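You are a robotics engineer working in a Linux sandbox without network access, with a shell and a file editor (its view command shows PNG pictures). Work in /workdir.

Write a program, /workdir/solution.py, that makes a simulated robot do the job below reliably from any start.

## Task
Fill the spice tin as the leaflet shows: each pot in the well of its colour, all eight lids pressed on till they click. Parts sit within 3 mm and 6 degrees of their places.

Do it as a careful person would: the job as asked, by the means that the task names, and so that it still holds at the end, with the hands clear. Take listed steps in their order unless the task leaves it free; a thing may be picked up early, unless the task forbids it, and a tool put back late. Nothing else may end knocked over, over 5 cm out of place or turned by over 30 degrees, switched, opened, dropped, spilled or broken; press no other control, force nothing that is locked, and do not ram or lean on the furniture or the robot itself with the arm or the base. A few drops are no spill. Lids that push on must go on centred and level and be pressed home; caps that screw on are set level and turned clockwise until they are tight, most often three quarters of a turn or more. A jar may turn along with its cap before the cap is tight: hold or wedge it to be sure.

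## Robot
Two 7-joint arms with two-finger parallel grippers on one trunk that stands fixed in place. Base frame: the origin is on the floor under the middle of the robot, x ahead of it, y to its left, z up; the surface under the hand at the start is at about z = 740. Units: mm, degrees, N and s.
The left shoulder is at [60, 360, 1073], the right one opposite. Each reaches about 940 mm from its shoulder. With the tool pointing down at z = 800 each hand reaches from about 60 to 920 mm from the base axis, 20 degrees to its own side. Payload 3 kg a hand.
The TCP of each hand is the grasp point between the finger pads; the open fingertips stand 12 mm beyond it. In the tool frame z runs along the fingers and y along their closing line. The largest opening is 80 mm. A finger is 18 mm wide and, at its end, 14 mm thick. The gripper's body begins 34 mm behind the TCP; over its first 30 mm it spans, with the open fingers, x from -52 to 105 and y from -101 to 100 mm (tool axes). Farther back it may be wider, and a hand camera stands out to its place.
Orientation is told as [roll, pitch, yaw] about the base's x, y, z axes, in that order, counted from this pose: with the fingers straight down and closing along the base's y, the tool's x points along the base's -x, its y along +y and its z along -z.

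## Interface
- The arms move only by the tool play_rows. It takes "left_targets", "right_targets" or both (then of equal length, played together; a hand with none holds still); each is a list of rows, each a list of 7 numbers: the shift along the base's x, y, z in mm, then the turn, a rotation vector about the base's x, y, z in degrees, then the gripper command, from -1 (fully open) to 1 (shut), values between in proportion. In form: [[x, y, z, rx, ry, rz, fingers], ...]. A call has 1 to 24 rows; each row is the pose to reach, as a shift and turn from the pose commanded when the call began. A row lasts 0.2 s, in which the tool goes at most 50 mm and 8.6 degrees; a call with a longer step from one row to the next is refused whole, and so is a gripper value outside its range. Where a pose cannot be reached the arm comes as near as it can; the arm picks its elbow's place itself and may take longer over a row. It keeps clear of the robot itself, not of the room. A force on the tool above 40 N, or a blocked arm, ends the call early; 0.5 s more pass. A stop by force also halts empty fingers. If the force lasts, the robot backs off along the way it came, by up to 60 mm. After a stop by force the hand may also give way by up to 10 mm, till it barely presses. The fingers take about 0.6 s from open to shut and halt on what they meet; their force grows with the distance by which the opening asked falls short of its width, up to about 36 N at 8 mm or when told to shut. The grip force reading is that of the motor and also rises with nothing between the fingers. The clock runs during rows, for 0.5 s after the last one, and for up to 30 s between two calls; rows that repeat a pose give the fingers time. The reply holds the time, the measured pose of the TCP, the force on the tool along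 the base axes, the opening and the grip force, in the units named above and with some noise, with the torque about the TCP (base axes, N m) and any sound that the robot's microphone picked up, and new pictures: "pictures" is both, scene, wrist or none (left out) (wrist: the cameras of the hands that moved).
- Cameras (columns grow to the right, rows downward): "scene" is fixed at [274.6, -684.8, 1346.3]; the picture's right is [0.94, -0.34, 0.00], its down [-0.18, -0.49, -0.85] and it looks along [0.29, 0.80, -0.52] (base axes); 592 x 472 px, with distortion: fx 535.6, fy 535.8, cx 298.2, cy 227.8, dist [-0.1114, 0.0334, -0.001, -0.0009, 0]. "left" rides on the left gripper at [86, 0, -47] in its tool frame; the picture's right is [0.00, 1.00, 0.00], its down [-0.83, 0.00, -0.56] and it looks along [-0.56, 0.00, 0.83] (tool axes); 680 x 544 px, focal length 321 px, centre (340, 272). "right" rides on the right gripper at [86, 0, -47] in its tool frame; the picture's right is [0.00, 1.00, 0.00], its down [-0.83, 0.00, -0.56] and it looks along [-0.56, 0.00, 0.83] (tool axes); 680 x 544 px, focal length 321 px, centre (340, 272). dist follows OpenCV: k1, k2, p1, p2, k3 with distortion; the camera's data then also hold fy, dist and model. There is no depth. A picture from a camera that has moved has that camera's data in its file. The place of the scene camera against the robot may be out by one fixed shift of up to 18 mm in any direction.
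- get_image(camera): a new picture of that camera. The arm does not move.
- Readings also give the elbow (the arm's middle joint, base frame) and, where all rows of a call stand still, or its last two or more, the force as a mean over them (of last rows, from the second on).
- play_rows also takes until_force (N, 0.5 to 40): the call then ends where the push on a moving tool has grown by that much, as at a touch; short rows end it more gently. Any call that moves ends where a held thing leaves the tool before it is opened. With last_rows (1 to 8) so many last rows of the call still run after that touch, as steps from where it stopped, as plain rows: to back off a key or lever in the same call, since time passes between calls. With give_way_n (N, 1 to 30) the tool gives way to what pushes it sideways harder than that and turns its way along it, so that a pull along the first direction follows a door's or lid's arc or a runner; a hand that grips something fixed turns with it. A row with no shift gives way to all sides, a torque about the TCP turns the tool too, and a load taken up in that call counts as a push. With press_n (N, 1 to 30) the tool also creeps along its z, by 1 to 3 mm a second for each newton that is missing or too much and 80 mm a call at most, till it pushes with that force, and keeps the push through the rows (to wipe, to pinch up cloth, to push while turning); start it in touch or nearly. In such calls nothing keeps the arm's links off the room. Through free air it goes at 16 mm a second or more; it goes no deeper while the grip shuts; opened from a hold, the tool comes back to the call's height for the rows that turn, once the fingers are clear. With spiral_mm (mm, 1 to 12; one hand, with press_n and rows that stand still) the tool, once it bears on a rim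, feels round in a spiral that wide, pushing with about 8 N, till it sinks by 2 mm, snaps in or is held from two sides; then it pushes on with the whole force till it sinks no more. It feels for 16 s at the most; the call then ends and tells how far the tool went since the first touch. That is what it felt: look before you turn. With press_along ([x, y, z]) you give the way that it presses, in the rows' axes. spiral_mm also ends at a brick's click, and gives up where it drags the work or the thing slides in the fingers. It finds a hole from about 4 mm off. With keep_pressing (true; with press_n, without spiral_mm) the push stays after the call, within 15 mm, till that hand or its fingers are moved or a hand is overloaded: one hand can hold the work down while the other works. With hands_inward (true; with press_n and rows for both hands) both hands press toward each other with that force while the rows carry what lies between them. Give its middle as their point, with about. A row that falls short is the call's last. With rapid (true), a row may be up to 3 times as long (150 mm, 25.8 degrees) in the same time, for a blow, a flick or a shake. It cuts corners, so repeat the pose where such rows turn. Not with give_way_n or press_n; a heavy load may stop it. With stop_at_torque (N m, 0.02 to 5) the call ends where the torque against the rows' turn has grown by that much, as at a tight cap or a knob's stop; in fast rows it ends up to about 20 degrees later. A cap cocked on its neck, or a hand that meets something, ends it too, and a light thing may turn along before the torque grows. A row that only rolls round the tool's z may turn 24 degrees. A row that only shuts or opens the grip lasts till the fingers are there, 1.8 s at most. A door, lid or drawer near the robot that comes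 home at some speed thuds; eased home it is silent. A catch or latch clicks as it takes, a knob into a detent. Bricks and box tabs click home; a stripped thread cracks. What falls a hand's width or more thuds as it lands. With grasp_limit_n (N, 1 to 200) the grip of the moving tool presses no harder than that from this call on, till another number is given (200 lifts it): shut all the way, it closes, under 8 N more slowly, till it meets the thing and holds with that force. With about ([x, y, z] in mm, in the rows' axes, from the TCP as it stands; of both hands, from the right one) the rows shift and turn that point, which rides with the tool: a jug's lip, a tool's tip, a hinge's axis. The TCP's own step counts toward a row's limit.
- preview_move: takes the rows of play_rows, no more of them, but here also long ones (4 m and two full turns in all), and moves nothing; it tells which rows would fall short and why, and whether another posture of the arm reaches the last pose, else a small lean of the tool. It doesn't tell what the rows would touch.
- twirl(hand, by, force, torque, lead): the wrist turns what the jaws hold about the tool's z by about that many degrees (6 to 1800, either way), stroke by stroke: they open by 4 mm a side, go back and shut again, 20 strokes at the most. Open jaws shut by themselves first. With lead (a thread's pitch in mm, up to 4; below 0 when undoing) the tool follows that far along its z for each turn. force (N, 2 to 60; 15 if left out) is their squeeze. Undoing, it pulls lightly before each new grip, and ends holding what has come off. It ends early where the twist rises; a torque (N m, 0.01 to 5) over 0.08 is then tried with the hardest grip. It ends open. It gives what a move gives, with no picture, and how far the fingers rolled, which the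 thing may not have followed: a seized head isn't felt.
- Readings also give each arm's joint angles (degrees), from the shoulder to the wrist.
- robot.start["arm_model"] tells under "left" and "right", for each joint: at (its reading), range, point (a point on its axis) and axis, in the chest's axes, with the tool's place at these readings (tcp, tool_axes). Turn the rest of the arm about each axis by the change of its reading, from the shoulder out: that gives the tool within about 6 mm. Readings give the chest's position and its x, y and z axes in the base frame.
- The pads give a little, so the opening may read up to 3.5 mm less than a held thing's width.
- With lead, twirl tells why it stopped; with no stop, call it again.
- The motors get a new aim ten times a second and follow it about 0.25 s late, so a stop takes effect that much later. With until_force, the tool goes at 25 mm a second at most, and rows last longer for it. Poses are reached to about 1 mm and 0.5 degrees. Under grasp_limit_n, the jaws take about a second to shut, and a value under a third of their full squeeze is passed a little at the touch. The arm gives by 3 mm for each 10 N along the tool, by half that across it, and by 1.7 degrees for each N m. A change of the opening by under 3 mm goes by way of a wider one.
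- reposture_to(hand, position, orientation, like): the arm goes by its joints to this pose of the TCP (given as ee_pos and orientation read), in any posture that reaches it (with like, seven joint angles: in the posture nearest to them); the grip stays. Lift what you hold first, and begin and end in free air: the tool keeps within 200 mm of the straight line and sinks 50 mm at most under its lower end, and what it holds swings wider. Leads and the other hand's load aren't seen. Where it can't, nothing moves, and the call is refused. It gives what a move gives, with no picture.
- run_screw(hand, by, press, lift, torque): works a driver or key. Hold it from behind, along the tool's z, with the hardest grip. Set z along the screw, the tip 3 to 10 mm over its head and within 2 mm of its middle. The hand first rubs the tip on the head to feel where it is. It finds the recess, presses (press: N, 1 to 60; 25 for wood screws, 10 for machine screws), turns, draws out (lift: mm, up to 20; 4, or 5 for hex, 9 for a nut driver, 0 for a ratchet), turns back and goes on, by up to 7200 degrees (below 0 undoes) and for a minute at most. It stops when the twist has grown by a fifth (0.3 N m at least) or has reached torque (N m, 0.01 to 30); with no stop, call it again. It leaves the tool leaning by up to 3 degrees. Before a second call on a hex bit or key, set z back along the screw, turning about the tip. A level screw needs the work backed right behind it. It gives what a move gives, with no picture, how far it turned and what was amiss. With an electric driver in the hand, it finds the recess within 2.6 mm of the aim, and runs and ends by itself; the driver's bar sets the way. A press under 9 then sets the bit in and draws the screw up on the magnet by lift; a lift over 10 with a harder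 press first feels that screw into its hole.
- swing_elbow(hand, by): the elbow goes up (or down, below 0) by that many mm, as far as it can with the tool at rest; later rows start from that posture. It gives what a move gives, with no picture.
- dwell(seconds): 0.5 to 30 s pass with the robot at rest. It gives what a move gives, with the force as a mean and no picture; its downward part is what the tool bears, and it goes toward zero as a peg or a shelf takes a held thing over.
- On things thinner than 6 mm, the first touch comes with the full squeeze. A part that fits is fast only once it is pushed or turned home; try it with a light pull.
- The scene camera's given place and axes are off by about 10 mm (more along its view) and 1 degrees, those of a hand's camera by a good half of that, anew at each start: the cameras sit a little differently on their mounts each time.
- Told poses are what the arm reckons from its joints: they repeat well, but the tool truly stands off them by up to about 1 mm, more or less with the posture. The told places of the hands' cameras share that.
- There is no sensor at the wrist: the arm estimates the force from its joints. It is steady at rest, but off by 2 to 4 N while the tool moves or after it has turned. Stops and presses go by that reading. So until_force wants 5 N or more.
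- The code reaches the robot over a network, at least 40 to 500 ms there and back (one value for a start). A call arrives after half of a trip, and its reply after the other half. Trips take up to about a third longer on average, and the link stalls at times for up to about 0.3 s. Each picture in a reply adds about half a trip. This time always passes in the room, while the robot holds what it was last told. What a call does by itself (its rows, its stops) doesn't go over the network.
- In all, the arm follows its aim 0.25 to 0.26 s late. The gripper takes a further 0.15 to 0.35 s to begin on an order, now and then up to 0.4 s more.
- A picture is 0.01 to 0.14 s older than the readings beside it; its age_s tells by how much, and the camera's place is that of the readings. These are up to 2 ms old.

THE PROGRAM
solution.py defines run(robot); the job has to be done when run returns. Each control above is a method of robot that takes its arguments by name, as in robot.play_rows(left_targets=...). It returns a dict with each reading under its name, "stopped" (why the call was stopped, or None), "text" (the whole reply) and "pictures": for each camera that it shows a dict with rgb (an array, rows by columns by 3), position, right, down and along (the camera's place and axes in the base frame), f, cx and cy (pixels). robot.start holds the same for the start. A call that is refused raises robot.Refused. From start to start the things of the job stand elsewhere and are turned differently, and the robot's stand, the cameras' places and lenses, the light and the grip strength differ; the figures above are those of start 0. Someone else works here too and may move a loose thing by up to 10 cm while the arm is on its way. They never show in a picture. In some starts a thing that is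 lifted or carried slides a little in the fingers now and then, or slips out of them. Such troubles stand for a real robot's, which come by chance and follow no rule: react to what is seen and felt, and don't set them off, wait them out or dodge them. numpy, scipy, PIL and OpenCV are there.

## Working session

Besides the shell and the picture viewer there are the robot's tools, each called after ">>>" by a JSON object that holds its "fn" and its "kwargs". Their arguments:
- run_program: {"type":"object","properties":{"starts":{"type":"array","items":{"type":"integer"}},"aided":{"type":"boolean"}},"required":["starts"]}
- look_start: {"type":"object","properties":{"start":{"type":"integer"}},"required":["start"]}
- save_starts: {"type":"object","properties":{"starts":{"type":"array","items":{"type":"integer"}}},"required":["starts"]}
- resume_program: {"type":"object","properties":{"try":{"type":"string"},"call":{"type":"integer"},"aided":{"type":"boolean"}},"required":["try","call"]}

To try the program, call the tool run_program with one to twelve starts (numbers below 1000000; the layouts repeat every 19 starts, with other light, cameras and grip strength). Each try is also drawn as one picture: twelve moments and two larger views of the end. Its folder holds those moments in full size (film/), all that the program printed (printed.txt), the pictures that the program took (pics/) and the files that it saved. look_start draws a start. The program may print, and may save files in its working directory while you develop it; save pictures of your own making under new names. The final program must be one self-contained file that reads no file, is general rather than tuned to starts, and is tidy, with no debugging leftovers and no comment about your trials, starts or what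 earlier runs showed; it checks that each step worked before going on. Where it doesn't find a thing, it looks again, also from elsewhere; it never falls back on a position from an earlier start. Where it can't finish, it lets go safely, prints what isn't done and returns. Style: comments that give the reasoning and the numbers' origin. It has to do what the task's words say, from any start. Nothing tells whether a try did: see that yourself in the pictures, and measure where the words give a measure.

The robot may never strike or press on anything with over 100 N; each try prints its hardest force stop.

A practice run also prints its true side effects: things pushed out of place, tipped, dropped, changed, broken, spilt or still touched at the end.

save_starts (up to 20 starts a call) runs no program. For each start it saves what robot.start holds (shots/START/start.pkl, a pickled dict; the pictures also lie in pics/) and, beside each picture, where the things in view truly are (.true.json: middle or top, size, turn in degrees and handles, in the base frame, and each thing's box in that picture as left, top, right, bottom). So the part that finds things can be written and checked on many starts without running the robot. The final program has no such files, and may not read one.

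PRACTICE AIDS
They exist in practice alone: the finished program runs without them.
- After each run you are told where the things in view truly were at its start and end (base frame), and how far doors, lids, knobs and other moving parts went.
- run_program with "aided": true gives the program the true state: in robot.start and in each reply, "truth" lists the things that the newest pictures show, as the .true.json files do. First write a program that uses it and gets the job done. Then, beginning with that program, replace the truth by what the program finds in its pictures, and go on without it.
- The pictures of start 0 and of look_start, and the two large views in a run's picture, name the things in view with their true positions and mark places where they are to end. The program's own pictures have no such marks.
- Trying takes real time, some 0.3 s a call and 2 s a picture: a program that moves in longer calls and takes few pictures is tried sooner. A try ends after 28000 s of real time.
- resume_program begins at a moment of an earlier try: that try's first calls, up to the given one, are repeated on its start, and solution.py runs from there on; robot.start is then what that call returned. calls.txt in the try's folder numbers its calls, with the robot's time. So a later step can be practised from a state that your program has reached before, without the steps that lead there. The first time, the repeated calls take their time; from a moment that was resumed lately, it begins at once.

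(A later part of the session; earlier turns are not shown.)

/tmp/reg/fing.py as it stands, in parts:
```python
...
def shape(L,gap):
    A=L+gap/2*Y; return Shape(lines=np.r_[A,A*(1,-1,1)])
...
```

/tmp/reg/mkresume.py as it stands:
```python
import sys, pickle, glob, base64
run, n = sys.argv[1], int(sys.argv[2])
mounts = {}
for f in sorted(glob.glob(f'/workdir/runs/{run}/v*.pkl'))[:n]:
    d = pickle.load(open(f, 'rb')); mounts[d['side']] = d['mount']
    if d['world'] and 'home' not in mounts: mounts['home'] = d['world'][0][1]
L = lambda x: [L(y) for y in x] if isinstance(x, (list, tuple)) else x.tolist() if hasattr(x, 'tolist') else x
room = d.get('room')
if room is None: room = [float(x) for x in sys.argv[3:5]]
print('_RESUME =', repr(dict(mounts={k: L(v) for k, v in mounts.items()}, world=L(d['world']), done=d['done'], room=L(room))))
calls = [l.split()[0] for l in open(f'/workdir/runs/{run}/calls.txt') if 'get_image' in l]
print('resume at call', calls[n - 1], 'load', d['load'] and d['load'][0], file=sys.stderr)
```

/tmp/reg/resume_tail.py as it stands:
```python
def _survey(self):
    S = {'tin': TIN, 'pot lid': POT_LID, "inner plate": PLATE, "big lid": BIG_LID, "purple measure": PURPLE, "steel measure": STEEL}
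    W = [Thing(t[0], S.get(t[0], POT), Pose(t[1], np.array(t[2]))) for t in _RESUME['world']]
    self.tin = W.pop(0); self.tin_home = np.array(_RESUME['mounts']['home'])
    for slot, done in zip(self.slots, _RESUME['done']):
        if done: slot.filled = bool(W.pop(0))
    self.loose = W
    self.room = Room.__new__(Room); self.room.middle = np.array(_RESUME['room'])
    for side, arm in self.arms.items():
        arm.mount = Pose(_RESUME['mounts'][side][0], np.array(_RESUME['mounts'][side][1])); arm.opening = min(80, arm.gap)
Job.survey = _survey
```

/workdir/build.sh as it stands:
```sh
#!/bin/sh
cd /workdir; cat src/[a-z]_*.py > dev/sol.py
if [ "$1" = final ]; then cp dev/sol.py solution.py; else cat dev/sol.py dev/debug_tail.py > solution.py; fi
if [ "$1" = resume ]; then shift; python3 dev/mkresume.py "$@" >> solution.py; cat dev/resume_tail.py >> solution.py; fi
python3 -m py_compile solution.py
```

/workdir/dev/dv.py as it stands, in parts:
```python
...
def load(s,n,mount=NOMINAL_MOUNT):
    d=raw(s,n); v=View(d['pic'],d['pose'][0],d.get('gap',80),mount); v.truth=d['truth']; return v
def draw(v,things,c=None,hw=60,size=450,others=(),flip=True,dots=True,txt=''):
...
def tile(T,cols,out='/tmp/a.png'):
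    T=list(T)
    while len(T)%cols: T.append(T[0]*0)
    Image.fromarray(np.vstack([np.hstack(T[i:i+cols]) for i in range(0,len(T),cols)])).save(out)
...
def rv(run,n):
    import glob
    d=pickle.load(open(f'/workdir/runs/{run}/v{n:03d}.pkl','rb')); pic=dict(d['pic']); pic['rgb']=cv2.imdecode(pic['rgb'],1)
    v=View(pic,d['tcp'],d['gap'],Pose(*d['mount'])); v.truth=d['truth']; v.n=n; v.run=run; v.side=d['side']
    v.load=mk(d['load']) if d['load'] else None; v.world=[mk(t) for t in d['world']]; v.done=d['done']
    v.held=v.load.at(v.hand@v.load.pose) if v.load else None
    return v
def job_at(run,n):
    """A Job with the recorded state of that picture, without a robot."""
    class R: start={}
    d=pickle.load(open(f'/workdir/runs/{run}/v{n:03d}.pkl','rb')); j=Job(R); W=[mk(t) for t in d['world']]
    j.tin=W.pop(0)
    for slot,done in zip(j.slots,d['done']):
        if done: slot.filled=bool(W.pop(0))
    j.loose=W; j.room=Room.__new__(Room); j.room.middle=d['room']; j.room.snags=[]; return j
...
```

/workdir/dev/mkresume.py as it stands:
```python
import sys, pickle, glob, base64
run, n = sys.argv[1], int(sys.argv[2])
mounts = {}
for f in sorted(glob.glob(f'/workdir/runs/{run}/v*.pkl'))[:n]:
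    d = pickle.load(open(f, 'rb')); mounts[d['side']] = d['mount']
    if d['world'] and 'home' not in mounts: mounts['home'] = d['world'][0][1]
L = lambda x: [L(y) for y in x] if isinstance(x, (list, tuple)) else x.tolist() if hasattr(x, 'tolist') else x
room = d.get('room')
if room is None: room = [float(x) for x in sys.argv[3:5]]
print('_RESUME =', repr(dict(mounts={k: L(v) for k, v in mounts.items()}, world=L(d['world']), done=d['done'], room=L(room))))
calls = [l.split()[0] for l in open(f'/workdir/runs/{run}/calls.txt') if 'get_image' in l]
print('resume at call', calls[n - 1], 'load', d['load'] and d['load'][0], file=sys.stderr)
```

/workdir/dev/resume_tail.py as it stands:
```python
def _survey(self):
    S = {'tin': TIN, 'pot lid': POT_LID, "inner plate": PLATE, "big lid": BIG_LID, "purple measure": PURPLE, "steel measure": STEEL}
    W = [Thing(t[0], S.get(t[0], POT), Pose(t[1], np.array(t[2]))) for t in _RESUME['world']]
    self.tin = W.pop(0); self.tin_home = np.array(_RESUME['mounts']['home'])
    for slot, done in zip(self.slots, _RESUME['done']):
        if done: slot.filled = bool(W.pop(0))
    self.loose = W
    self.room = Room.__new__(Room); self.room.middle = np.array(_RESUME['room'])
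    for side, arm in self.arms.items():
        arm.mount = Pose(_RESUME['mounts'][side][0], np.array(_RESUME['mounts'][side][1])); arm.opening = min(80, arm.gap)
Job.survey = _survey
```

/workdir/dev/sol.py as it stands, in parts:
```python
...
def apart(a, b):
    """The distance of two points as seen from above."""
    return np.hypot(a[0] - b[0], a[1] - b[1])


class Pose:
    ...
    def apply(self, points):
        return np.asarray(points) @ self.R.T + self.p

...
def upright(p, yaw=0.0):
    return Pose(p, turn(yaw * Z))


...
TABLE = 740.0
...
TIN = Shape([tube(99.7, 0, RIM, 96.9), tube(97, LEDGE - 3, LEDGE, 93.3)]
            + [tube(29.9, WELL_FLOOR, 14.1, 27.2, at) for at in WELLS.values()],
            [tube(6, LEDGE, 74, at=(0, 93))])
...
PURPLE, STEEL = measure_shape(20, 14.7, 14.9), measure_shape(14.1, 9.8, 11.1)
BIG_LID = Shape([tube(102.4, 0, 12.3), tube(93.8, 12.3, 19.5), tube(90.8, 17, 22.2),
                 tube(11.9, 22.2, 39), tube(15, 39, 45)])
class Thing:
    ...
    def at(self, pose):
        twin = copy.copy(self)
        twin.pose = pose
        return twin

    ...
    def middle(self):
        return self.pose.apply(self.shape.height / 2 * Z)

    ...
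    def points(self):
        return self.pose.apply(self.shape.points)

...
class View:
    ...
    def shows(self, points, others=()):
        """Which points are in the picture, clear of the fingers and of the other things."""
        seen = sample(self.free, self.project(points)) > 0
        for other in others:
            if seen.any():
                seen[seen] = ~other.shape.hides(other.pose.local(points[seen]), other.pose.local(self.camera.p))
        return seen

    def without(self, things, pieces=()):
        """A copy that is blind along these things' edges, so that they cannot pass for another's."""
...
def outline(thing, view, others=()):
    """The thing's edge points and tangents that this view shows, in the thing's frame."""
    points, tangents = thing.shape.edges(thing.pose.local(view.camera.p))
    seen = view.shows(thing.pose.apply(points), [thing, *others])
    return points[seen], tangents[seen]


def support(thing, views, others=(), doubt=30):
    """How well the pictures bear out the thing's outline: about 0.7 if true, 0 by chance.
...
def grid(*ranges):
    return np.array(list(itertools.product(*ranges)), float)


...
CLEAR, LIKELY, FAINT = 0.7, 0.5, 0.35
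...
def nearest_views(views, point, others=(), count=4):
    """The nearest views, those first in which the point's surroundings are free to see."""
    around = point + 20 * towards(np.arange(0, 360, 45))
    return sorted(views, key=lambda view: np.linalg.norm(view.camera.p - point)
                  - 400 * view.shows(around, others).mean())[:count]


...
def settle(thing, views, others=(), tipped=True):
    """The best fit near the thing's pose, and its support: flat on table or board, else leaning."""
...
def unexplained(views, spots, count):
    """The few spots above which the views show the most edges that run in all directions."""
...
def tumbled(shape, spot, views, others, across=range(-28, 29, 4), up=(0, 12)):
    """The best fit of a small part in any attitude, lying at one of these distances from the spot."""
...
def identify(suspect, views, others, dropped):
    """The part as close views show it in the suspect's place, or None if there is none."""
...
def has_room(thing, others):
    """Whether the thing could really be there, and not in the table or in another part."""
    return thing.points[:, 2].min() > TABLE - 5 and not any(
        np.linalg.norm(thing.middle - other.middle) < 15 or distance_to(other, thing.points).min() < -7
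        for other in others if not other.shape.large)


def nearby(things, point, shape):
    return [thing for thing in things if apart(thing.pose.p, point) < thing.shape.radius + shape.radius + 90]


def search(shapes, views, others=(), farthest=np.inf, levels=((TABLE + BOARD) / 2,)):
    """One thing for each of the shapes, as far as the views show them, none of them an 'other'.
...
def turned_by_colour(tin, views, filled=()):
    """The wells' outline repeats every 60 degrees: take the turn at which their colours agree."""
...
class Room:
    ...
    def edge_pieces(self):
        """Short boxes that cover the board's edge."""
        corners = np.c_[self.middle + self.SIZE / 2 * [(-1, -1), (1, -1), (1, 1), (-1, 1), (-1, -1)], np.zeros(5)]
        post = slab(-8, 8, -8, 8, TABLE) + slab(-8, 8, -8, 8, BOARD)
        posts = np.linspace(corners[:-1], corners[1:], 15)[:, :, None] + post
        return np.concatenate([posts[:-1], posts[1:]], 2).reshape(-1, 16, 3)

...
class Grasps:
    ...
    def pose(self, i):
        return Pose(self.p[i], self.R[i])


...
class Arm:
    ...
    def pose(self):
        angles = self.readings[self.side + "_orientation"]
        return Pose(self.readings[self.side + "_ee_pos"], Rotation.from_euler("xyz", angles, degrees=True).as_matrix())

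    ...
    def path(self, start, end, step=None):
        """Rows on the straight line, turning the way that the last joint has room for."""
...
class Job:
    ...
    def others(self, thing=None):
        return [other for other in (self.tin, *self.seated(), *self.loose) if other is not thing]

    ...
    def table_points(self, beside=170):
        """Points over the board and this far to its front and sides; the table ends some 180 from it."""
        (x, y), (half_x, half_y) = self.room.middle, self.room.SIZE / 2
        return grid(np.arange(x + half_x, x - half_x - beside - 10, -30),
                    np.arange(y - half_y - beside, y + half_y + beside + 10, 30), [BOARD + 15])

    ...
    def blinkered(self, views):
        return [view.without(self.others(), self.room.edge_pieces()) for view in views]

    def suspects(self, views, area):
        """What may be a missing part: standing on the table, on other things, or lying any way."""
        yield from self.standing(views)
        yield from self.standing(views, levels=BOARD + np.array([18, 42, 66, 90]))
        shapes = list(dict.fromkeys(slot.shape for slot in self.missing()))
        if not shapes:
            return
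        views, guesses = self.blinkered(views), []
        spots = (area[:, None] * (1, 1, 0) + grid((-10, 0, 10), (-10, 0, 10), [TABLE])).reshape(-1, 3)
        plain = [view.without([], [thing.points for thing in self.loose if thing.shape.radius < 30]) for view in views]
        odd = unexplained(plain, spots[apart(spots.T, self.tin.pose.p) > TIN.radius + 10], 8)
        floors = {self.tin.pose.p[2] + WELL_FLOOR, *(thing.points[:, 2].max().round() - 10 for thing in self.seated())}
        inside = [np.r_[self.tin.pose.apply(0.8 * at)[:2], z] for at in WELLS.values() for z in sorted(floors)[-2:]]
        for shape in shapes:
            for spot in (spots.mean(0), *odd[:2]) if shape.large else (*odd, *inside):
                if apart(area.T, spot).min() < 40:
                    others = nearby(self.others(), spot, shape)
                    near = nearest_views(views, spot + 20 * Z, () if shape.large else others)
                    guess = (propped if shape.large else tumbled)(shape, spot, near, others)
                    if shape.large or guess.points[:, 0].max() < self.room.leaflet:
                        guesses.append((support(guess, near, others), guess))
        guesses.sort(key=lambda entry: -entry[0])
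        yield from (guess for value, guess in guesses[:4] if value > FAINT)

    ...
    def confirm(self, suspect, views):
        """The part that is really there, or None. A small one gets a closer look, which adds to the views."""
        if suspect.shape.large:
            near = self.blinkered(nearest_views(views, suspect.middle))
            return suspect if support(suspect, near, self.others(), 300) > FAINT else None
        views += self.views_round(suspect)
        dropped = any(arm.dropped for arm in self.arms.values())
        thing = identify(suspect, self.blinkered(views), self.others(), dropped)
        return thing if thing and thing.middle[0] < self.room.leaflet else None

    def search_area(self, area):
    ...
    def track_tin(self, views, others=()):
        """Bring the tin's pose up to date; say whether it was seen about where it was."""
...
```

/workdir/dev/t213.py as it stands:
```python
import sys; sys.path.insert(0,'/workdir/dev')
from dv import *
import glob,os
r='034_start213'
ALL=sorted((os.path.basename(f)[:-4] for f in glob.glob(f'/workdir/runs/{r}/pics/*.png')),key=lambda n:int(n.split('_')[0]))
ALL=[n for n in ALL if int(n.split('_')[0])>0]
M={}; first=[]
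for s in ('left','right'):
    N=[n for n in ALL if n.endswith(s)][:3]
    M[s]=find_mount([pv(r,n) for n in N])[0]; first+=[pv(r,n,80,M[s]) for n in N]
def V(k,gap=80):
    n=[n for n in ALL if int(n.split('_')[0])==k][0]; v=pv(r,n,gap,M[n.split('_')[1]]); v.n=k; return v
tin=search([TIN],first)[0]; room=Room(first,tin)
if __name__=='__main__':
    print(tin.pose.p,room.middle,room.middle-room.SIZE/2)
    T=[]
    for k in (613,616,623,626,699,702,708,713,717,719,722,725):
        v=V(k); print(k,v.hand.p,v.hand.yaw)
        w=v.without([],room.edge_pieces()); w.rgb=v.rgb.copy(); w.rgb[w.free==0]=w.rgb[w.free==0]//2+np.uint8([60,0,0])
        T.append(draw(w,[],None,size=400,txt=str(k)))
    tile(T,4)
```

View /tmp/a.png

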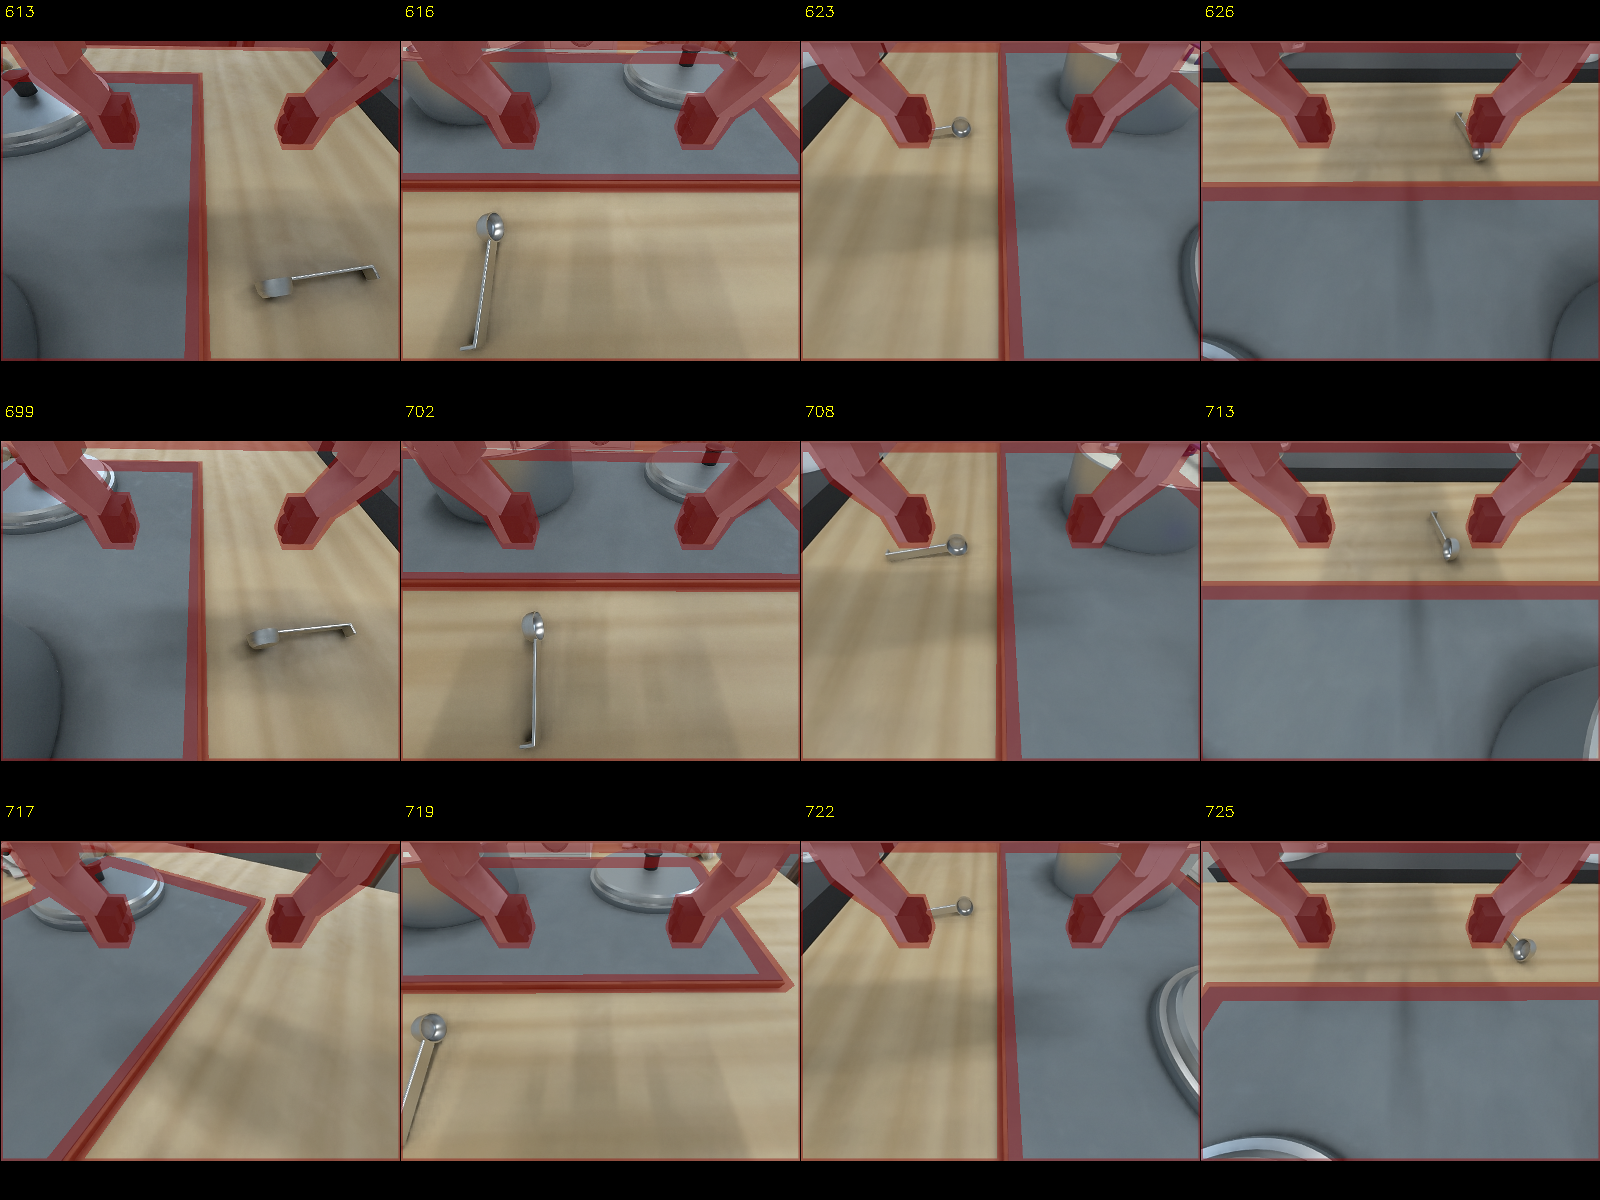

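```bash
cd /workdir && cat > dev/t213b.py <<'E'
from t213 import *
T=[]
for ks,c in (((613,616,623,626),(481,-40)),((717,719,722,725),(482,-95)),((699,702,708,713),(481,-2))):
    views=[V(k).without([tin],room.edge_pieces()) for k in ks]
    s=Thing('',STEEL,upright((*c,TABLE),90))
    th=tumbled(STEEL,np.r_[c,TABLE+8],views,[],range(-15,16,3),range(-8,9,4))
    if not th.fallen: th=settle(th,views,[],False)[0]
    print(ks,th.pose.p,th.pose.yaw,th.pose.tilt,[len(outline(th,v)[0]) for v in views],support(th,views),support(th,views,(),300),support(th,[V(k) for k in ks]))
    T+=[draw(v,[th],th.middle,90,380) for v in views]
tile(T,4)
E
cd dev && python3 t213b.py; cat tflip3.py; ls ../runs/0[23]*/id*.pkl | wc -l
```

```text
(613, 616, 623, 626) [489.11 -53.97 755.88] 71.73960138573 85.1926421666539 [105, 68, 113, 96] 0.4039792130595668 0.2440460935198556 0.2701620707203363
(717, 719, 722, 725) [ 489.21 -100.77  753.5 ] 95.20212783750648 88.96073038823833 [5, 4, 111, 81] 0.5325954679010947 0.24556797022984606 0.3240768480731804
(699, 702, 708, 713) [491.59  12.62 761.56] -93.0177662107873 84.8299268570472 [68, 50, 72, 111] 0.2931740387494802 0.16146523598349077 0.2879050419362276
import sys,glob; sys.path.insert(0,'/workdir/dev')
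from dv import *
from multiprocessing import Pool
def one(f):
    kind,p,R,ns,res=pickle.load(open(f,'rb')); run=f.split('/')[-2]
    if kind!='POT' or not res: return
    j=job_at(run,ns[-1]); old=Thing('',POT,Pose(*res)); V=j.blinkered([rv(run,n) for n in ns[-8:]])
    T=[t for v in V for t in v.truth or [] if t['name'].endswith('pot') and np.linalg.norm(old.middle-t['centre'])<8]
    if not T or 50<T[0]['tilt']<130: return
    o=nearby(j.others(),old.middle,POT); V=nearest_views(V,old.middle,o)
    G=sorted([fit(old,V,o),fit(old.at(old.pose@Pose(POT.height*Z,turn(180*X))),V,o)],key=lambda g:g.fallen)
    d=support(G[0],V,o,300)-support(G[1],V,o,300); sp=support(Thing('',SPICE_SURFACE,G[0].pose),V,[G[0],*o])
    return round(float(d+.3*(sp-LIKELY)),3),T[0]['tilt'],T[0]['name'][:4]
if __name__=='__main__':
    cv2.setNumThreads(1)
    with Pool(2) as P: L=sorted(x for x in P.map(one,sorted(glob.glob('/workdir/runs/0[23]*/id*.pkl'))) if x)
    print('upright',[x for x in L if x[1]<90][:10]); print('on head',[x for x in L if x[1]>90])
401
```

View /tmp/a.png

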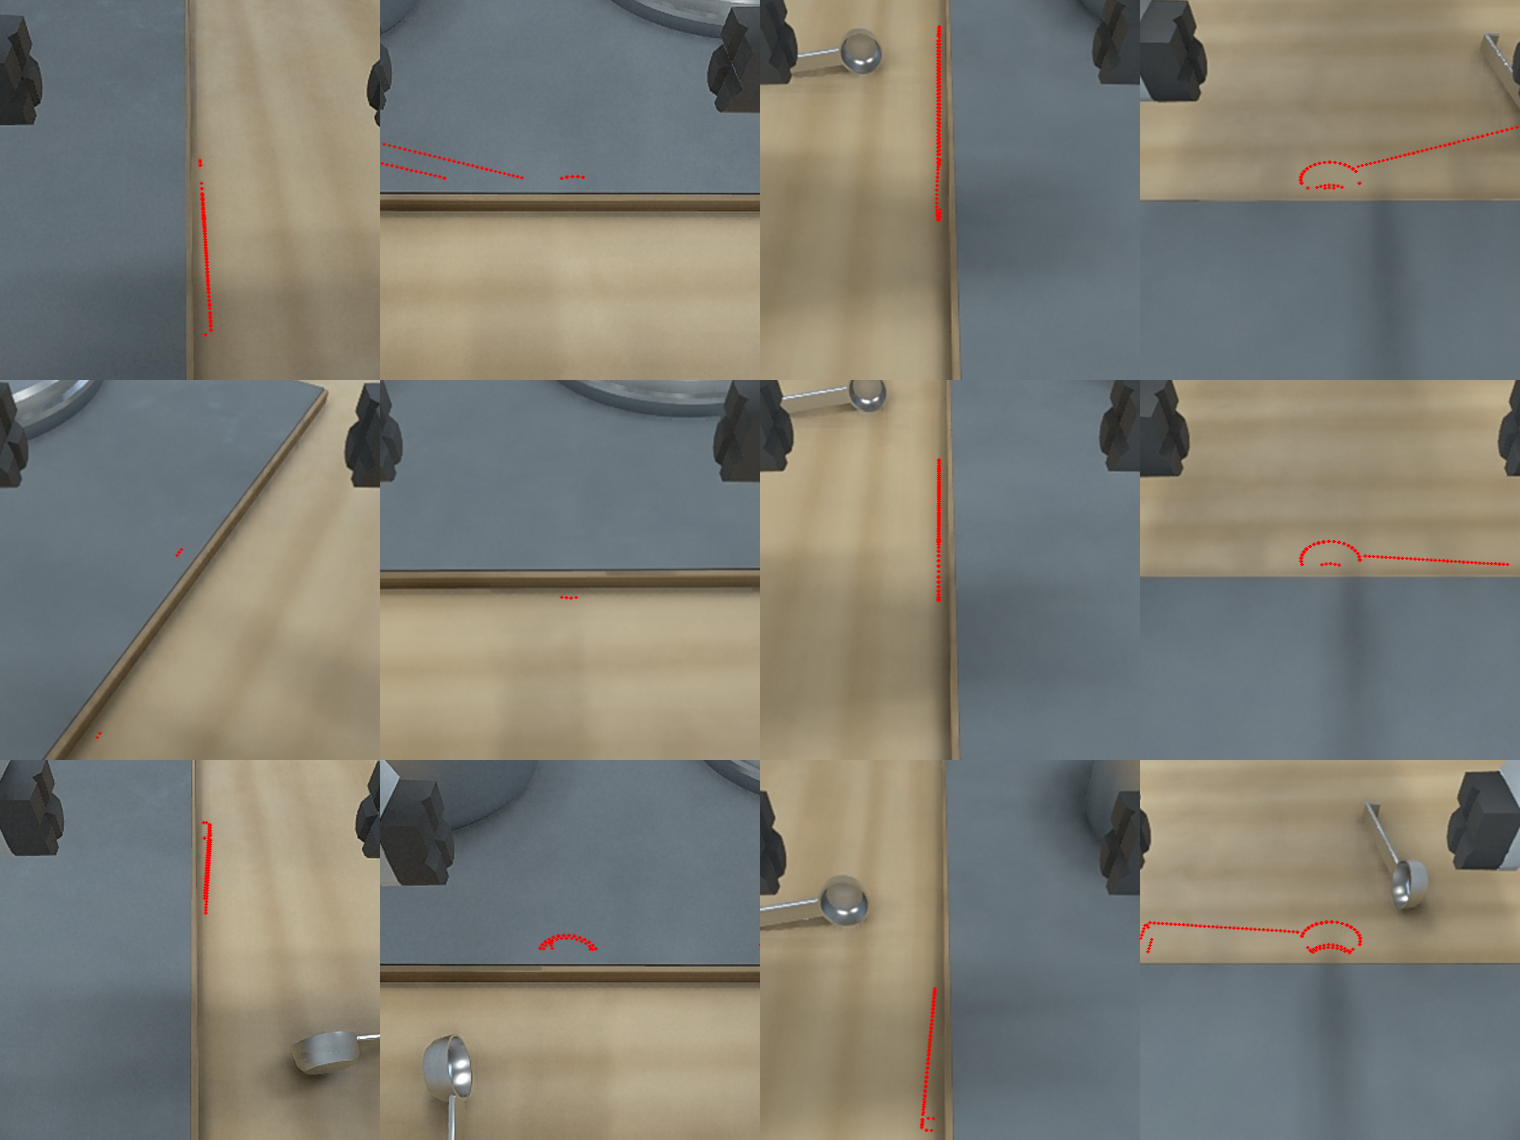

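```bash
cd /workdir && cat > dev/tplain.py <<'E'
import sys,glob; sys.path.insert(0,'/workdir/dev')
from dv import *
from multiprocessing import Pool
MID={'POT':(0,0,19),'POT_LID':(0,0,12),'PURPLE':(34,0,7.4),'STEEL':(37,0,5.4)}
KEY={'POT':lambda n:n.endswith('pot'),'POT_LID':lambda n:'pot lid' in n,'PURPLE':lambda n:'purple' in n,'STEEL':lambda n:'steel' in n}
def one(f):
    try:
        kind,p,R,ns,res=pickle.load(open(f,'rb')); run=f.split('/')[-2]
        if not res: return
        j=job_at(run,ns[-1]); th=Thing('',globals()[kind],Pose(*res)); V=[rv(run,n) for n in ns[-8:]]
    except Exception as e: return
    if not any(v.truth for v in V): return
    true=any(KEY[kind](t['name']) and np.linalg.norm(th.pose.apply(MID[kind])-t['centre'])<10 for v in V for t in v.truth or [])
    o=nearby(j.others(),th.middle,th.shape); B=j.blinkered(V); nb=nearest_views(B,th.middle,o); P=[V[B.index(b)] for b in nb]
    return true,kind,round(float(support(th,nb,o)),2),round(float(support(th,P,o)),2),round(float(support(th,nearest_views(V,th.middle,o),o)),2),run+'/'+f[-7:-4]
if __name__=='__main__':
    cv2.setNumThreads(1)
    with Pool(2) as P: L=[x for x in P.map(one,sorted(glob.glob('/workdir/runs/0[23]*/id*.pkl'))) if x]
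    print(len(L),'true',sum(x[0] for x in L))
    for x in sorted((x for x in L if x[0]),key=lambda x:x[3])[:14]: print(x)
    print('false')
    for x in sorted((x for x in L if not x[0]),key=lambda x:x[3]): print(x)
E
time python3 dev/tplain.py
```

```text
207 true 199
(True, 'POT', 0.5, 0.45, 0.43, '031_start179/220')
(True, 'POT_LID', 0.48, 0.48, 0.48, '031_start177/141')
(True, 'POT', 0.51, 0.48, 0.48, '031_start179/198')
(True, 'POT', 0.53, 0.48, 0.48, '031_start179/248')
(True, 'POT', 0.5, 0.49, 0.49, '031_start179/227')
(True, 'POT', 0.52, 0.51, 0.51, '031_start174/050')
(True, 'POT_LID', 0.56, 0.53, 0.53, '023_start135/200')
(True, 'POT', 0.58, 0.53, 0.53, '024_start140/187')
(True, 'POT', 0.54, 0.54, 0.55, '024_start137/108')
(True, 'POT', 0.55, 0.55, 0.55, '024_start140/047')
(True, 'POT', 0.58, 0.55, 0.52, '024_start141/197')
(True, 'POT_LID', 0.55, 0.55, 0.55, '031_start177/172')
(True, 'POT', 0.62, 0.59, 0.64, '023_start131/125')
(True, 'POT', 0.6, 0.6, 0.59, '022_start115/077')
false
(False, 'POT', 0.53, 0.39, 0.34, '024_start141/126')
(False, 'POT', 0.4, 0.4, 0.4, '022_start127/086')
(False, 'POT', 0.47, 0.47, 0.47, '022_start127/201')
(False, 'POT', 0.57, 0.47, 0.45, '024_start141/138')
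(False, 'PURPLE', 0.44, 0.49, 0.49, '024_start137/262')
(False, 'POT', 0.34, 0.52, 0.52, '022_start127/219')
(False, 'POT_LID', 0.65, 0.65, 0.65, '026_start153/050')
(False, 'POT', 0.72, 0.67, 0.26, '022_start125/066')
real	0m36.131s
user	1m2.788s
sys	0m2.954s
```

```bash
cd /workdir && cat > dev/t213c.py <<'E'
from t213 import *
from multiprocessing import Pool
class R: start={}
j=Job(R); j.room=room
j.tin=Thing('tin',TIN,turned_by_colour(tin,nearest_views(first,tin.middle)).pose)
for s in j.slots[:-2]: s.filled=True
j.track_tin([V(583),V(585)])
big=search([BIG_LID],first,[j.tin])[0]; big.name='big lid'; j.loose=[big]
def one(ks):
    plainv=[V(k) for k in ks]
    plainv=[v for v in plainv if abs(v.hand.p[2]-990)<5]
    P=j.table_points()
    def sees(view):
        sight=view.camera.p-P
        return view.shows(P,[j.tin])&(np.linalg.norm(sight,axis=1)<np.minimum(430,1.5*sight[:,2]))
    area=P[sum(sees(v).astype(int) for v in plainv)>=3]
    views=j.blinkered(plainv)
    spots=(area[:,None]*(1,1,0)+grid((-10,0,10),(-10,0,10),[TABLE])).reshape(-1,3)
    odd=unexplained(views,spots[apart(spots.T,j.tin.pose.p)>TIN.radius+10],8)
    out=[str([v.n for v in plainv])]
    for spot in odd:
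        o=nearby(j.others(),spot,STEEL); near=nearest_views(views,spot+20*Z,o); g=tumbled(STEEL,spot,near,o)
        pl=[plainv[views.index(v)] for v in near]
        out.append(f'{spot[:2]} {g.pose.p} y{g.pose.yaw:.0f} t{g.pose.tilt:.0f} masked {support(g,near,o):.2f} d300 {support(g,near,o,300):.2f} plain {support(g,pl,o):.2f}')
    return '\n'.join(out)
if __name__=='__main__':
    cv2.setNumThreads(1)
    with Pool(2) as P:
        for x in P.map(one,[(597,599,601,603,605,607,609),(640,642,644,646,648,650,652),(739,741,743,745,747,749,751),(811,813,815,817,819,821,823),(888,890,892,894,896,898,900),(931,933,935,937,939,945,947)]): print(x)
E
cd dev && time timeout 500 python3 t213c.py
```

```text
[605, 607, 609]
[432.  64.] [430.19  63.41 742.97] y-171 t3 masked 0.45 d300 0.34 plain 0.45
[342.  54.] [355.48  56.8  748.77] y18 t86 masked 0.44 d300 0.29 plain 0.44
[442.  24.] [465.68  -3.58 764.81] y-92 t84 masked 0.46 d300 0.23 plain 0.62
[392.  64.] [421.04  73.47 747.43] y-163 t74 masked 0.47 d300 0.32 plain 0.47
[452. -16.] [485.62 -43.94 766.26] y-90 t97 masked 0.83 d300 0.43 plain 0.72
[442. 104.] [420.9   75.64 750.62] y-161 t85 masked 0.44 d300 0.29 plain 0.44
[452. -66.] [487.26 -44.82 754.1 ] y-71 t97 masked 0.83 d300 0.41 plain 0.76
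[ 452. -126.] [486.93 -98.08 754.5 ] y-89 t96 masked 0.78 d300 0.41 plain 0.75
[648, 650, 652]
[432.  54.] [427.33  69.54 755.91] y-169 t107 masked 0.41 d300 0.27 plain 0.41
[342.  44.] [350.77  58.17 753.95] y11 t107 masked 0.43 d300 0.28 plain 0.43
[442.  94.] [423.82  74.12 756.47] y-160 t90 masked 0.36 d300 0.24 plain 0.36
[452. -76.] [485.98 -69.04 765.66] y-72 t92 masked 0.53 d300 0.22 plain 0.47
[452.  -6.] [487.46   0.3  754.18] y-97 t94 masked 0.74 d300 0.29 plain 0.55
[392.  44.] [418.43  68.86 754.53] y-167 t108 masked 0.45 d300 0.29 plain 0.45
[ 452. -116.] [471.59 -96.56 752.84] y106 t86 masked 0.40 d300 0.20 plain 0.46
[442. 134.] [420.54 155.98 768.29] y-89 t88 masked 0.33 d300 0.21 plain 0.33
[747, 749, 751]
[432.  54.] [427.25  68.36 750.32] y-169 t88 masked 0.58 d300 0.39 plain 0.58
[ 712. -176.] [ 739.73 -152.92  752.82] y-120 t84 masked 0.22 d300 0.07 plain 0.22
[442.  94.] [427.84  67.19 752.52] y124 t174 masked 0.38 d300 0.25 plain 0.38
[452. -56.] [487.2  -80.56 754.  ] y73 t95 masked 0.61 d300 0.30 plain 0.58
[362.  44.] [352.34  52.36 759.37] y-177 t174 masked 0.27 d300 0.18 plain 0.27
[452. -16.] [486.99 -41.39 753.84] y-87 t95 masked 0.63 d300 0.28 plain 0.63
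[402.  24.] [429.18  54.93 742.19] y-176 t22 masked 0.41 d300 0.29 plain 0.41
[ 672. -176.] [ 705.99 -149.3   763.52] y-141 t63 masked 0.21 d300 0.09 plain 0.21
[819, 821, 823]
[432.  54.] [430.33  62.26 738.34] y-170 t15 masked 0.41 d300 0.30 plain 0.41
[342.  44.] [356.3   43.58 748.16] y4 t82 masked 0.41 d300 0.26 plain 0.41
[442.  94.] [466.04  83.03 753.67] y90 t90 masked 0.65 d300 0.45 plain 0.65
[452.  14.] [487.95 -14.41 765.42] y72 t91 masked 0.84 d300 0.49 plain 0.65
[462. -66.] [488.38 -61.78 753.46] y90 t90 masked 0.83 d300 0.48 plain 0.65
[452. -26.] [488.32 -53.65 753.53] y70 t90 masked 0.84 d300 0.50 plain 0.67
[ 722. -146.] [ 752.44 -173.78  766.63] y-149 t102 masked 0.22 d300 0.11 plain 0.24
[ 462. -106.] [488.57 -73.82 753.53] y90 t91 masked 0.84 d300 0.47 plain 0.66
[896, 898, 900]
[432.  54.] [427.43  67.79 750.12] y-168 t86 masked 0.71 d300 0.49 plain 0.71
[342.  44.] [357.08  51.33 761.2 ] y28 t101 masked 0.38 d300 0.25 plain 0.38
[ 682. -176.] [ 712.78 -150.48  756.51] y-138 t23 masked 0.31 d300 0.16 plain 0.31
[ 712. -146.] [ 706.66 -125.05  743.43] y-111 t25 masked 0.27 d300 0.11 plain 0.27
[442.  94.] [426.78  71.2  753.7 ] y-165 t108 masked 0.46 d300 0.30 plain 0.46
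[452.  14.] [487.86 -11.41 754.09] y-67 t92 masked 0.83 d300 0.42 plain 0.66
[ 652. -136.] [ 631.86 -168.67  751.9 ] y52 t86 masked 0.43 d300 0.19 plain 0.50
[452. -36.] [487.66 -31.8  753.91] y-70 t90 masked 0.79 d300 0.41 plain 0.64
[939, 945, 947]
[432.  54.] [427.68  66.68 753.02] y-167 t86 masked 0.72 d300 0.50 plain 0.72
[ 712. -176.] [ 753.91 -152.94  767.01] y-128 t107 masked 0.15 d300 0.08 plain 0.16
[342.  44.] [352.8   54.02 753.62] y27 t104 masked 0.43 d300 0.29 plain 0.43
[442.  14.] [465.42  17.56 752.87] y-92 t83 masked 0.61 d300 0.37 plain 0.69
[ 672. -176.] [ 696.03 -202.84  763.58] y150 t89 masked 0.25 d300 0.07 plain 0.24
[ 652. -136.] [ 644.29 -136.9   754.12] y16 t93 masked 0.48 d300 0.20 plain 0.54
[452. -26.] [487.21 -51.09 754.21] y86 t95 masked 0.81 d300 0.38 plain 0.75
[402.  24.] [429.24  55.69 741.81] y-167 t14 masked 0.49 d300 0.34 plain 0.49
real	3m2.316s
user	5m55.549s
sys	0m0.727s
```

```bash
cd /workdir && python3 - <<'E'
import sys; sys.path.insert(0,'dev'); from ed import *
sub(J,'''        dropped = any(arm.dropped for arm in self.arms.values())
        thing = identify(suspect, self.blinkered(views), self.others(), dropped)
        return thing if thing and thing.middle[0] < self.room.leaflet else None
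''','''        others, dropped = self.others(), any(arm.dropped for arm in self.arms.values())
        thing = identify(suspect, self.blinkered(views), others, dropped)
        if not thing or thing.middle[0] > self.room.leaflet:
            return None
        # A measure on its side fits any line from its ends, and blinkers may hide all that speaks against it.
        if not thing.shape.round and support(thing, nearest_views(views, thing.middle, others), others) < LIKELY:
            return None
        return thing
''')
sub(J,'guesses[:4] if value > FAINT','guesses[:8] if value > FAINT')
E
./build.sh && cat > dev/t213d.py <<'E'
from t213c import *
def two(a):
    ks,dy=a
    views=[V(k) for k in ks]; c=np.mean([v.hand.apply(40*X)[:2] for v in views],0)+(0,dy)
    s=Thing('',STEEL,upright((*c,TABLE),90))
    j.views_round=lambda t: []
    old=identify(s,j.blinkered(views),j.others(),True)
    new=old and j.confirm(s,list(views))
    return f'{ks} {c} old {old and (old.pose.p, round(old.pose.tilt), round(support(old,views,j.others()),2))} new {bool(new)}'
if __name__=='__main__':
    cv2.setNumThreads(1)
    K=[int(n.split('_')[0]) for n in ALL if 609<int(n.split('_')[0])<975]
    print([(k,int(V(k).hand.p[2])) for k in K if V(k).hand.p[2]<900])
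    sets=[(613,616,623,626),(717,719,722,725),(780,783,790,795),(862,864,867,871),(904,908,913,916),(953,960,963,968)]
    with Pool(2) as P:
        for x in P.map(two,[(s,dy) for s in sets for dy in (0,-7,7)]): print(x)
E
cd dev && time timeout 550 python3 t213d.py; ls sab_*
```

```text
[(613, 854), (616, 855), (623, 854), (626, 854), (633, 858), (635, 801), (660, 854), (668, 854), (672, 854), (675, 853), (681, 893), (686, 893), (690, 892), (694, 893), (699, 854), (702, 854), (708, 854), (713, 853), (717, 854), (719, 853), (722, 854), (725, 854), (733, 858), (735, 800), (761, 854), (768, 854), (771, 853), (774, 854), (780, 854), (783, 854), (790, 854), (795, 854), (799, 858), (801, 799), (825, 854), (827, 854), (829, 855), (833, 855), (836, 854), (838, 854), (843, 854), (846, 854), (848, 855), (855, 853), (858, 853), (862, 854), (864, 854), (867, 853), (871, 854), (875, 857), (877, 800), (904, 854), (908, 855), (913, 853), (916, 853), (919, 857), (921, 799), (953, 854), (960, 854), (963, 853), (968, 854), (972, 855), (974, 791)]
(613, 616, 623, 626) [481.25 -40.2 ] old None new False
(613, 616, 623, 626) [481.25 -47.2 ] old None new False
(613, 616, 623, 626) [481.25 -33.2 ] old None new False
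(717, 719, 722, 725) [482.33 -94.75] old (array([ 489.22, -101.3 ,  753.52]), 89, np.float64(0.33)) new False
(717, 719, 722, 725) [ 482.33 -101.75] old None new False
(717, 719, 722, 725) [482.33 -87.75] old (array([ 489.23, -100.68,  753.7 ]), 89, np.float64(0.32)) new False
(780, 783, 790, 795) [481.86 -68.68] old None new False
(780, 783, 790, 795) [481.86 -75.68] old None new False
(780, 783, 790, 795) [481.86 -61.68] old None new False
(862, 864, 867, 871) [ 484.01 -164.98] old None new False
(862, 864, 867, 871) [ 484.01 -171.98] old None new False
(862, 864, 867, 871) [ 484.01 -157.98] old None new False
(904, 908, 913, 916) [ 483.02 -118.45] old None new False
(904, 908, 913, 916) [ 483.02 -125.45] old None new False
(904, 908, 913, 916) [ 483.02 -111.45] old None new False
(953, 960, 963, 968) [428.44  62.02] old (array([427.89,  68.05, 752.97]), 86, np.float64(0.52)) new True
(953, 960, 963, 968) [428.44  55.02] old (array([427.89,  68.08, 753.02]), 86, np.float64(0.52)) new True
(953, 960, 963, 968) [428.44  69.02] old (array([427.89,  68.04, 752.95]), 86, np.float64(0.53)) new True
sab_collect.py
sab_far.py
sab_plate.py
sab_slip.py
sab_tin.py
real	2m45.831s
user	4m1.026s
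sys	0m0.773s
```

```bash
cd /workdir && cat > dev/t213e.py <<'E'
from t213c import *
for k in (660,668,672,675,761,768,771,774,825,827,829,833,836,838,843,846,848,855,858): print(k,V(k).hand.apply(40*X)[:2],end='; ')
views=[V(k) for k in (953,960,963,968)]
s=Thing('',STEEL,upright((428,62,TABLE),90))
th=identify(s,j.blinkered(views),j.others(),True)
print([round(support(th,[v],(),0),2) for v in views],[len(outline(th,v)[0]) for v in views],support(th,j.blinkered(views),j.others()))
tile([draw(v,[th],th.pose.apply(35*X),70,400) for v in views],4)
E
cd dev && time timeout 550 python3 t213e.py; cat sab_slip.py sab_far.py
```

```text
660 [ 676.09 -302.97]; 668 [ 676.77 -302.77]; 672 [ 677.36 -303.01]; 675 [ 676.75 -301.95]; 761 [ 622.43 -472.52]; 768 [ 623.52 -472.29]; 771 [ 623.01 -472.07]; 774 [ 622.29 -472.26]; 825 [833.33 144.64]; 827 [833.15 143.72]; 829 [832.51 144.52]; 833 [482.11 -14.05]; 836 [482.94 -12.44]; 838 [482.11 -13.2 ]; 843 [482.29 -13.21]; 846 [481.5  -91.57]; 848 [481.44 -91.71]; 855 [480.81 -92.31]; 858 [481.24 -91.4 ]; [np.float64(0.39), np.float64(0.59), np.float64(0.55), np.float64(0.64)] [148, 140, 175, 200] 0.5279254054384315


# ---- DEV: let parts go in mid-carry to exercise the recovery ----
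_rng = np.random.default_rng(); _DUE = [None]; _DROPPED = set()
_CHANCE = {POT: 0.4, POT_LID: 0.3, PLATE: 0.7, BIG_LID: 0.7, PURPLE: 0.6, STEEL: 0.6}
def _arm_it(s, r, th, G, g, *a):
    _DUE[0] = None
    if _SLOT[0] not in _DROPPED and _rng.random() < _CHANCE[th.shape]:
        _DUE[0] = _rng.uniform(40, 110 + apart(th.pose.p, s.part_in(_SLOT[0]).pose.p))
    _DROPPED.add(_SLOT[0])
_wrap(Job, 'pick', after=_arm_it)
_play = Arm.play
def _sab(self, poses, **k):
    if self.load and _DUE[0] is not None and not k:
        way = np.cumsum(np.linalg.norm(np.diff([self.pose.p] + [p.p for p in poses], axis=0), axis=1))
        if way[-1] > _DUE[0]:
            i = int(np.argmax(way > _DUE[0])); _DUE[0] = None; start = self.pose
            rows = [[*map(float, np.r_[p.p - start.p, turn_vector(p.R @ start.R.T)]), 1. if j < i - 1 else 1 - (self.gap + 7) / 40] for j, p in enumerate((poses + poses[-1:] * 3)[:i + 3])]
            self.readings.update(self.robot.play_rows(**{self.side + '_targets': rows}))
            log('!! DROP', self.load.name, self.pose.p); poses = [self.pose] * 2
        else: _DUE[0] -= way[-1]
    _play(self, poses, **k)
Arm.play = _sab
_fill = Job.fill; _SLOT = [None]
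def _fill2(self, slot):
    _SLOT[0] = slot; _fill(self, slot)
Job.fill = _fill2
def _fallen(s, r, *a, **k):
    for t in _SEEN.values():
        if t['tilt'] > 4: log('!! TILTED', t['name'], t['centre'], t['tilt'])
    _SEEN.clear()
_SEEN = {}
_wrap(Arm, 'look', after=lambda s, r: _SEEN.update({(t['name'], round(t['centre'][0] / 20), round(t['centre'][1] / 20)): t for t in _TRUTH[0] or []}))
_wrap(Job, 'scan', before=lambda *a, **k: _SEEN.clear(), after=_fallen)
_survey0, _fill0, _walls0 = Job.survey, Job.fill, wall_grasps
_SHORT = [0]
def _survey(self):
    global wall_grasps
    _survey0(self)
    if self.tin.pose.p[0] > 770:
        wall_grasps = lambda a: _walls0(a + 180)
        self.slide_tin(np.array([44.0, 0, 0]))
        wall_grasps, self.slid = _walls0, np.zeros(3)
        log('!! SETUP tin at', _P(self.tin.pose))
    else:
        _SHORT[0] = 1
        thing = self.choose(self.pots[0]); others = self.others(thing); here = grasp_costs(thing, others, self.room)
        for gap in (42, 46, 51, 60):
            opts = []
            for x in (420, 528, 640, 720):
                pose = upright((x, self.room.wall - gap, TABLE))
                if min(distance_to(o, thing.at(pose).points).min() for o in others) > 15:
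                    opts.append((*best_carry(POT, here, grasp_costs(thing.at(pose), others, self.room)), x, pose))
            cost, side, grasp, x, pose = min(opts, key=lambda o: o[0])
            if cost < np.inf: break
        self.use(side); self.pick(thing, GRASPS[POT], grasp); self.set_down([pose])
        log('!! SETUP pot at', pose.p, gap, cost)
        self.loose.pop(); self.views_of_tin(); self.find_missing(pose.p - 80 * Y)
Job.survey = _survey
Job.fill = lambda self, slot: _fill0(self, slot) if not _SHORT[0] or slot is self.pots[0] else None
real	0m21.898s
user	0m21.262s
sys	0m1.202s
```

View /tmp/a.png

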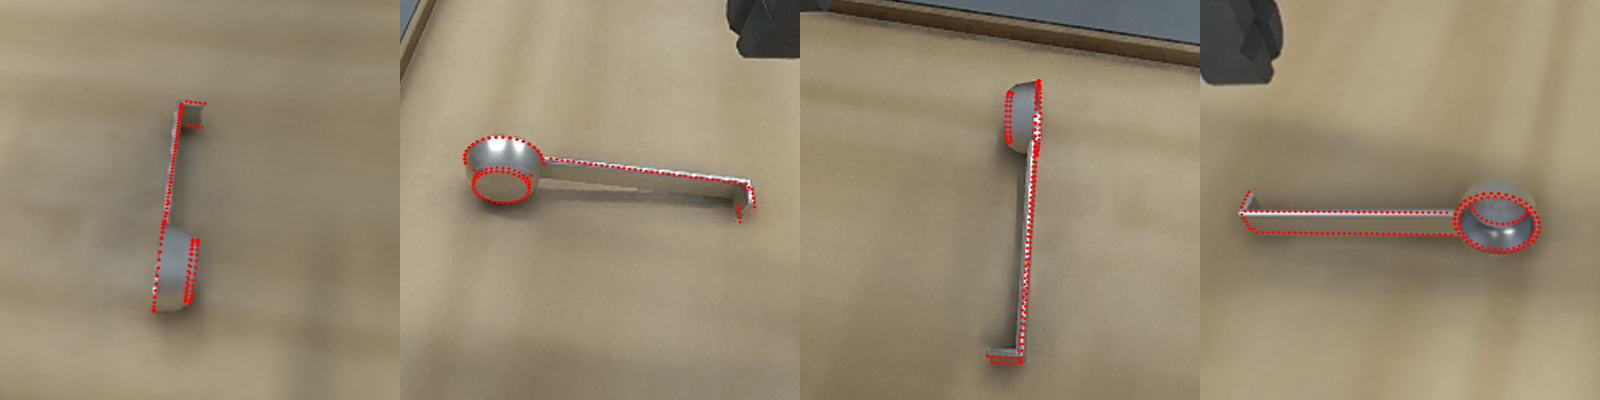

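```bash
cd /workdir && cat > dev/tplain2.py <<'E'
import sys,glob; sys.path.insert(0,'/workdir/dev')
from tplain import *
def one(f):
    kind,p,R,ns,res=pickle.load(open(f,'rb')); run=f.split('/')[-2]
    try: j=job_at(run,ns[-1]); s=Thing('',globals()[kind],Pose(p,R)); V=[rv(run,n) for n in ns[-6:]]
    except Exception: return
    if not any(v.truth for v in V): return
    o=nearby(j.others(),s.middle,s.shape); B=j.blinkered(V); nb=nearest_views(B,s.middle,o)
    if res: th=s.at(Pose(*res))
    else:
        th=tumbled(s.shape,np.r_[s.middle[:2],max(s.points[:,2].min(),TABLE+8)],nb,o,range(-15,16,3),range(-8,9,4))
        if not th.fallen: th=settle(th,nb,o,False)[0]
    d=min([np.linalg.norm(th.pose.apply(MID[kind])-t['centre']) for v in V for t in v.truth or [] if KEY[kind](t['name'])]+[999])
    return int(d),kind,bool(res),round(float(support(th,nb,o)),2),round(float(support(th,nearest_views(V,th.middle,o),o)),2),bool(has_room(th,o)) and bool(th.middle[0]<j.room.leaflet),int(th.pose.tilt),run+'/'+f[-7:-4]
if __name__=='__main__':
    cv2.setNumThreads(1)
    F=[f for f in sorted(glob.glob('/workdir/runs/0[23]*/id*.pkl')) if pickle.load(open(f,'rb'))[0] in ('STEEL','PURPLE')]
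    print(len(F),flush=True)
    with Pool(2) as P: L=[x for x in P.map(one,F,1) if x]
    for x in sorted(L,key=lambda x:min(x[3:5])):
        if .3<min(x[3:5])<.66: print(x)
E
time timeout 570 python3 dev/tplain2.py
```

```text
50
(169, 'PURPLE', False, 0.34, 0.32, True, 90, '024_start139/578')
(999, 'STEEL', False, 0.32, 0.32, True, 0, '024_start140/310')
(999, 'STEEL', False, 0.45, 0.33, True, 63, '024_start137/192')
(139, 'PURPLE', False, 0.37, 0.33, True, 92, '024_start139/586')
(999, 'STEEL', False, 0.34, 0.34, True, 18, '024_start139/457')
(999, 'STEEL', False, 0.44, 0.36, True, 23, '024_start137/221')
(999, 'STEEL', False, 0.37, 0.4, True, 7, '024_start140/280')
(157, 'PURPLE', False, 0.38, 0.39, True, 89, '024_start139/574')
(174, 'PURPLE', False, 0.42, 0.38, True, 88, '024_start139/617')
(999, 'STEEL', False, 0.41, 0.39, True, 81, '024_start137/188')
(999, 'STEEL', False, 0.43, 0.39, True, 96, '024_start139/543')
(197, 'PURPLE', True, 0.5, 0.49, True, 82, '024_start137/262')
real	2m26.345s
user	4m45.462s
sys	0m1.035s
```

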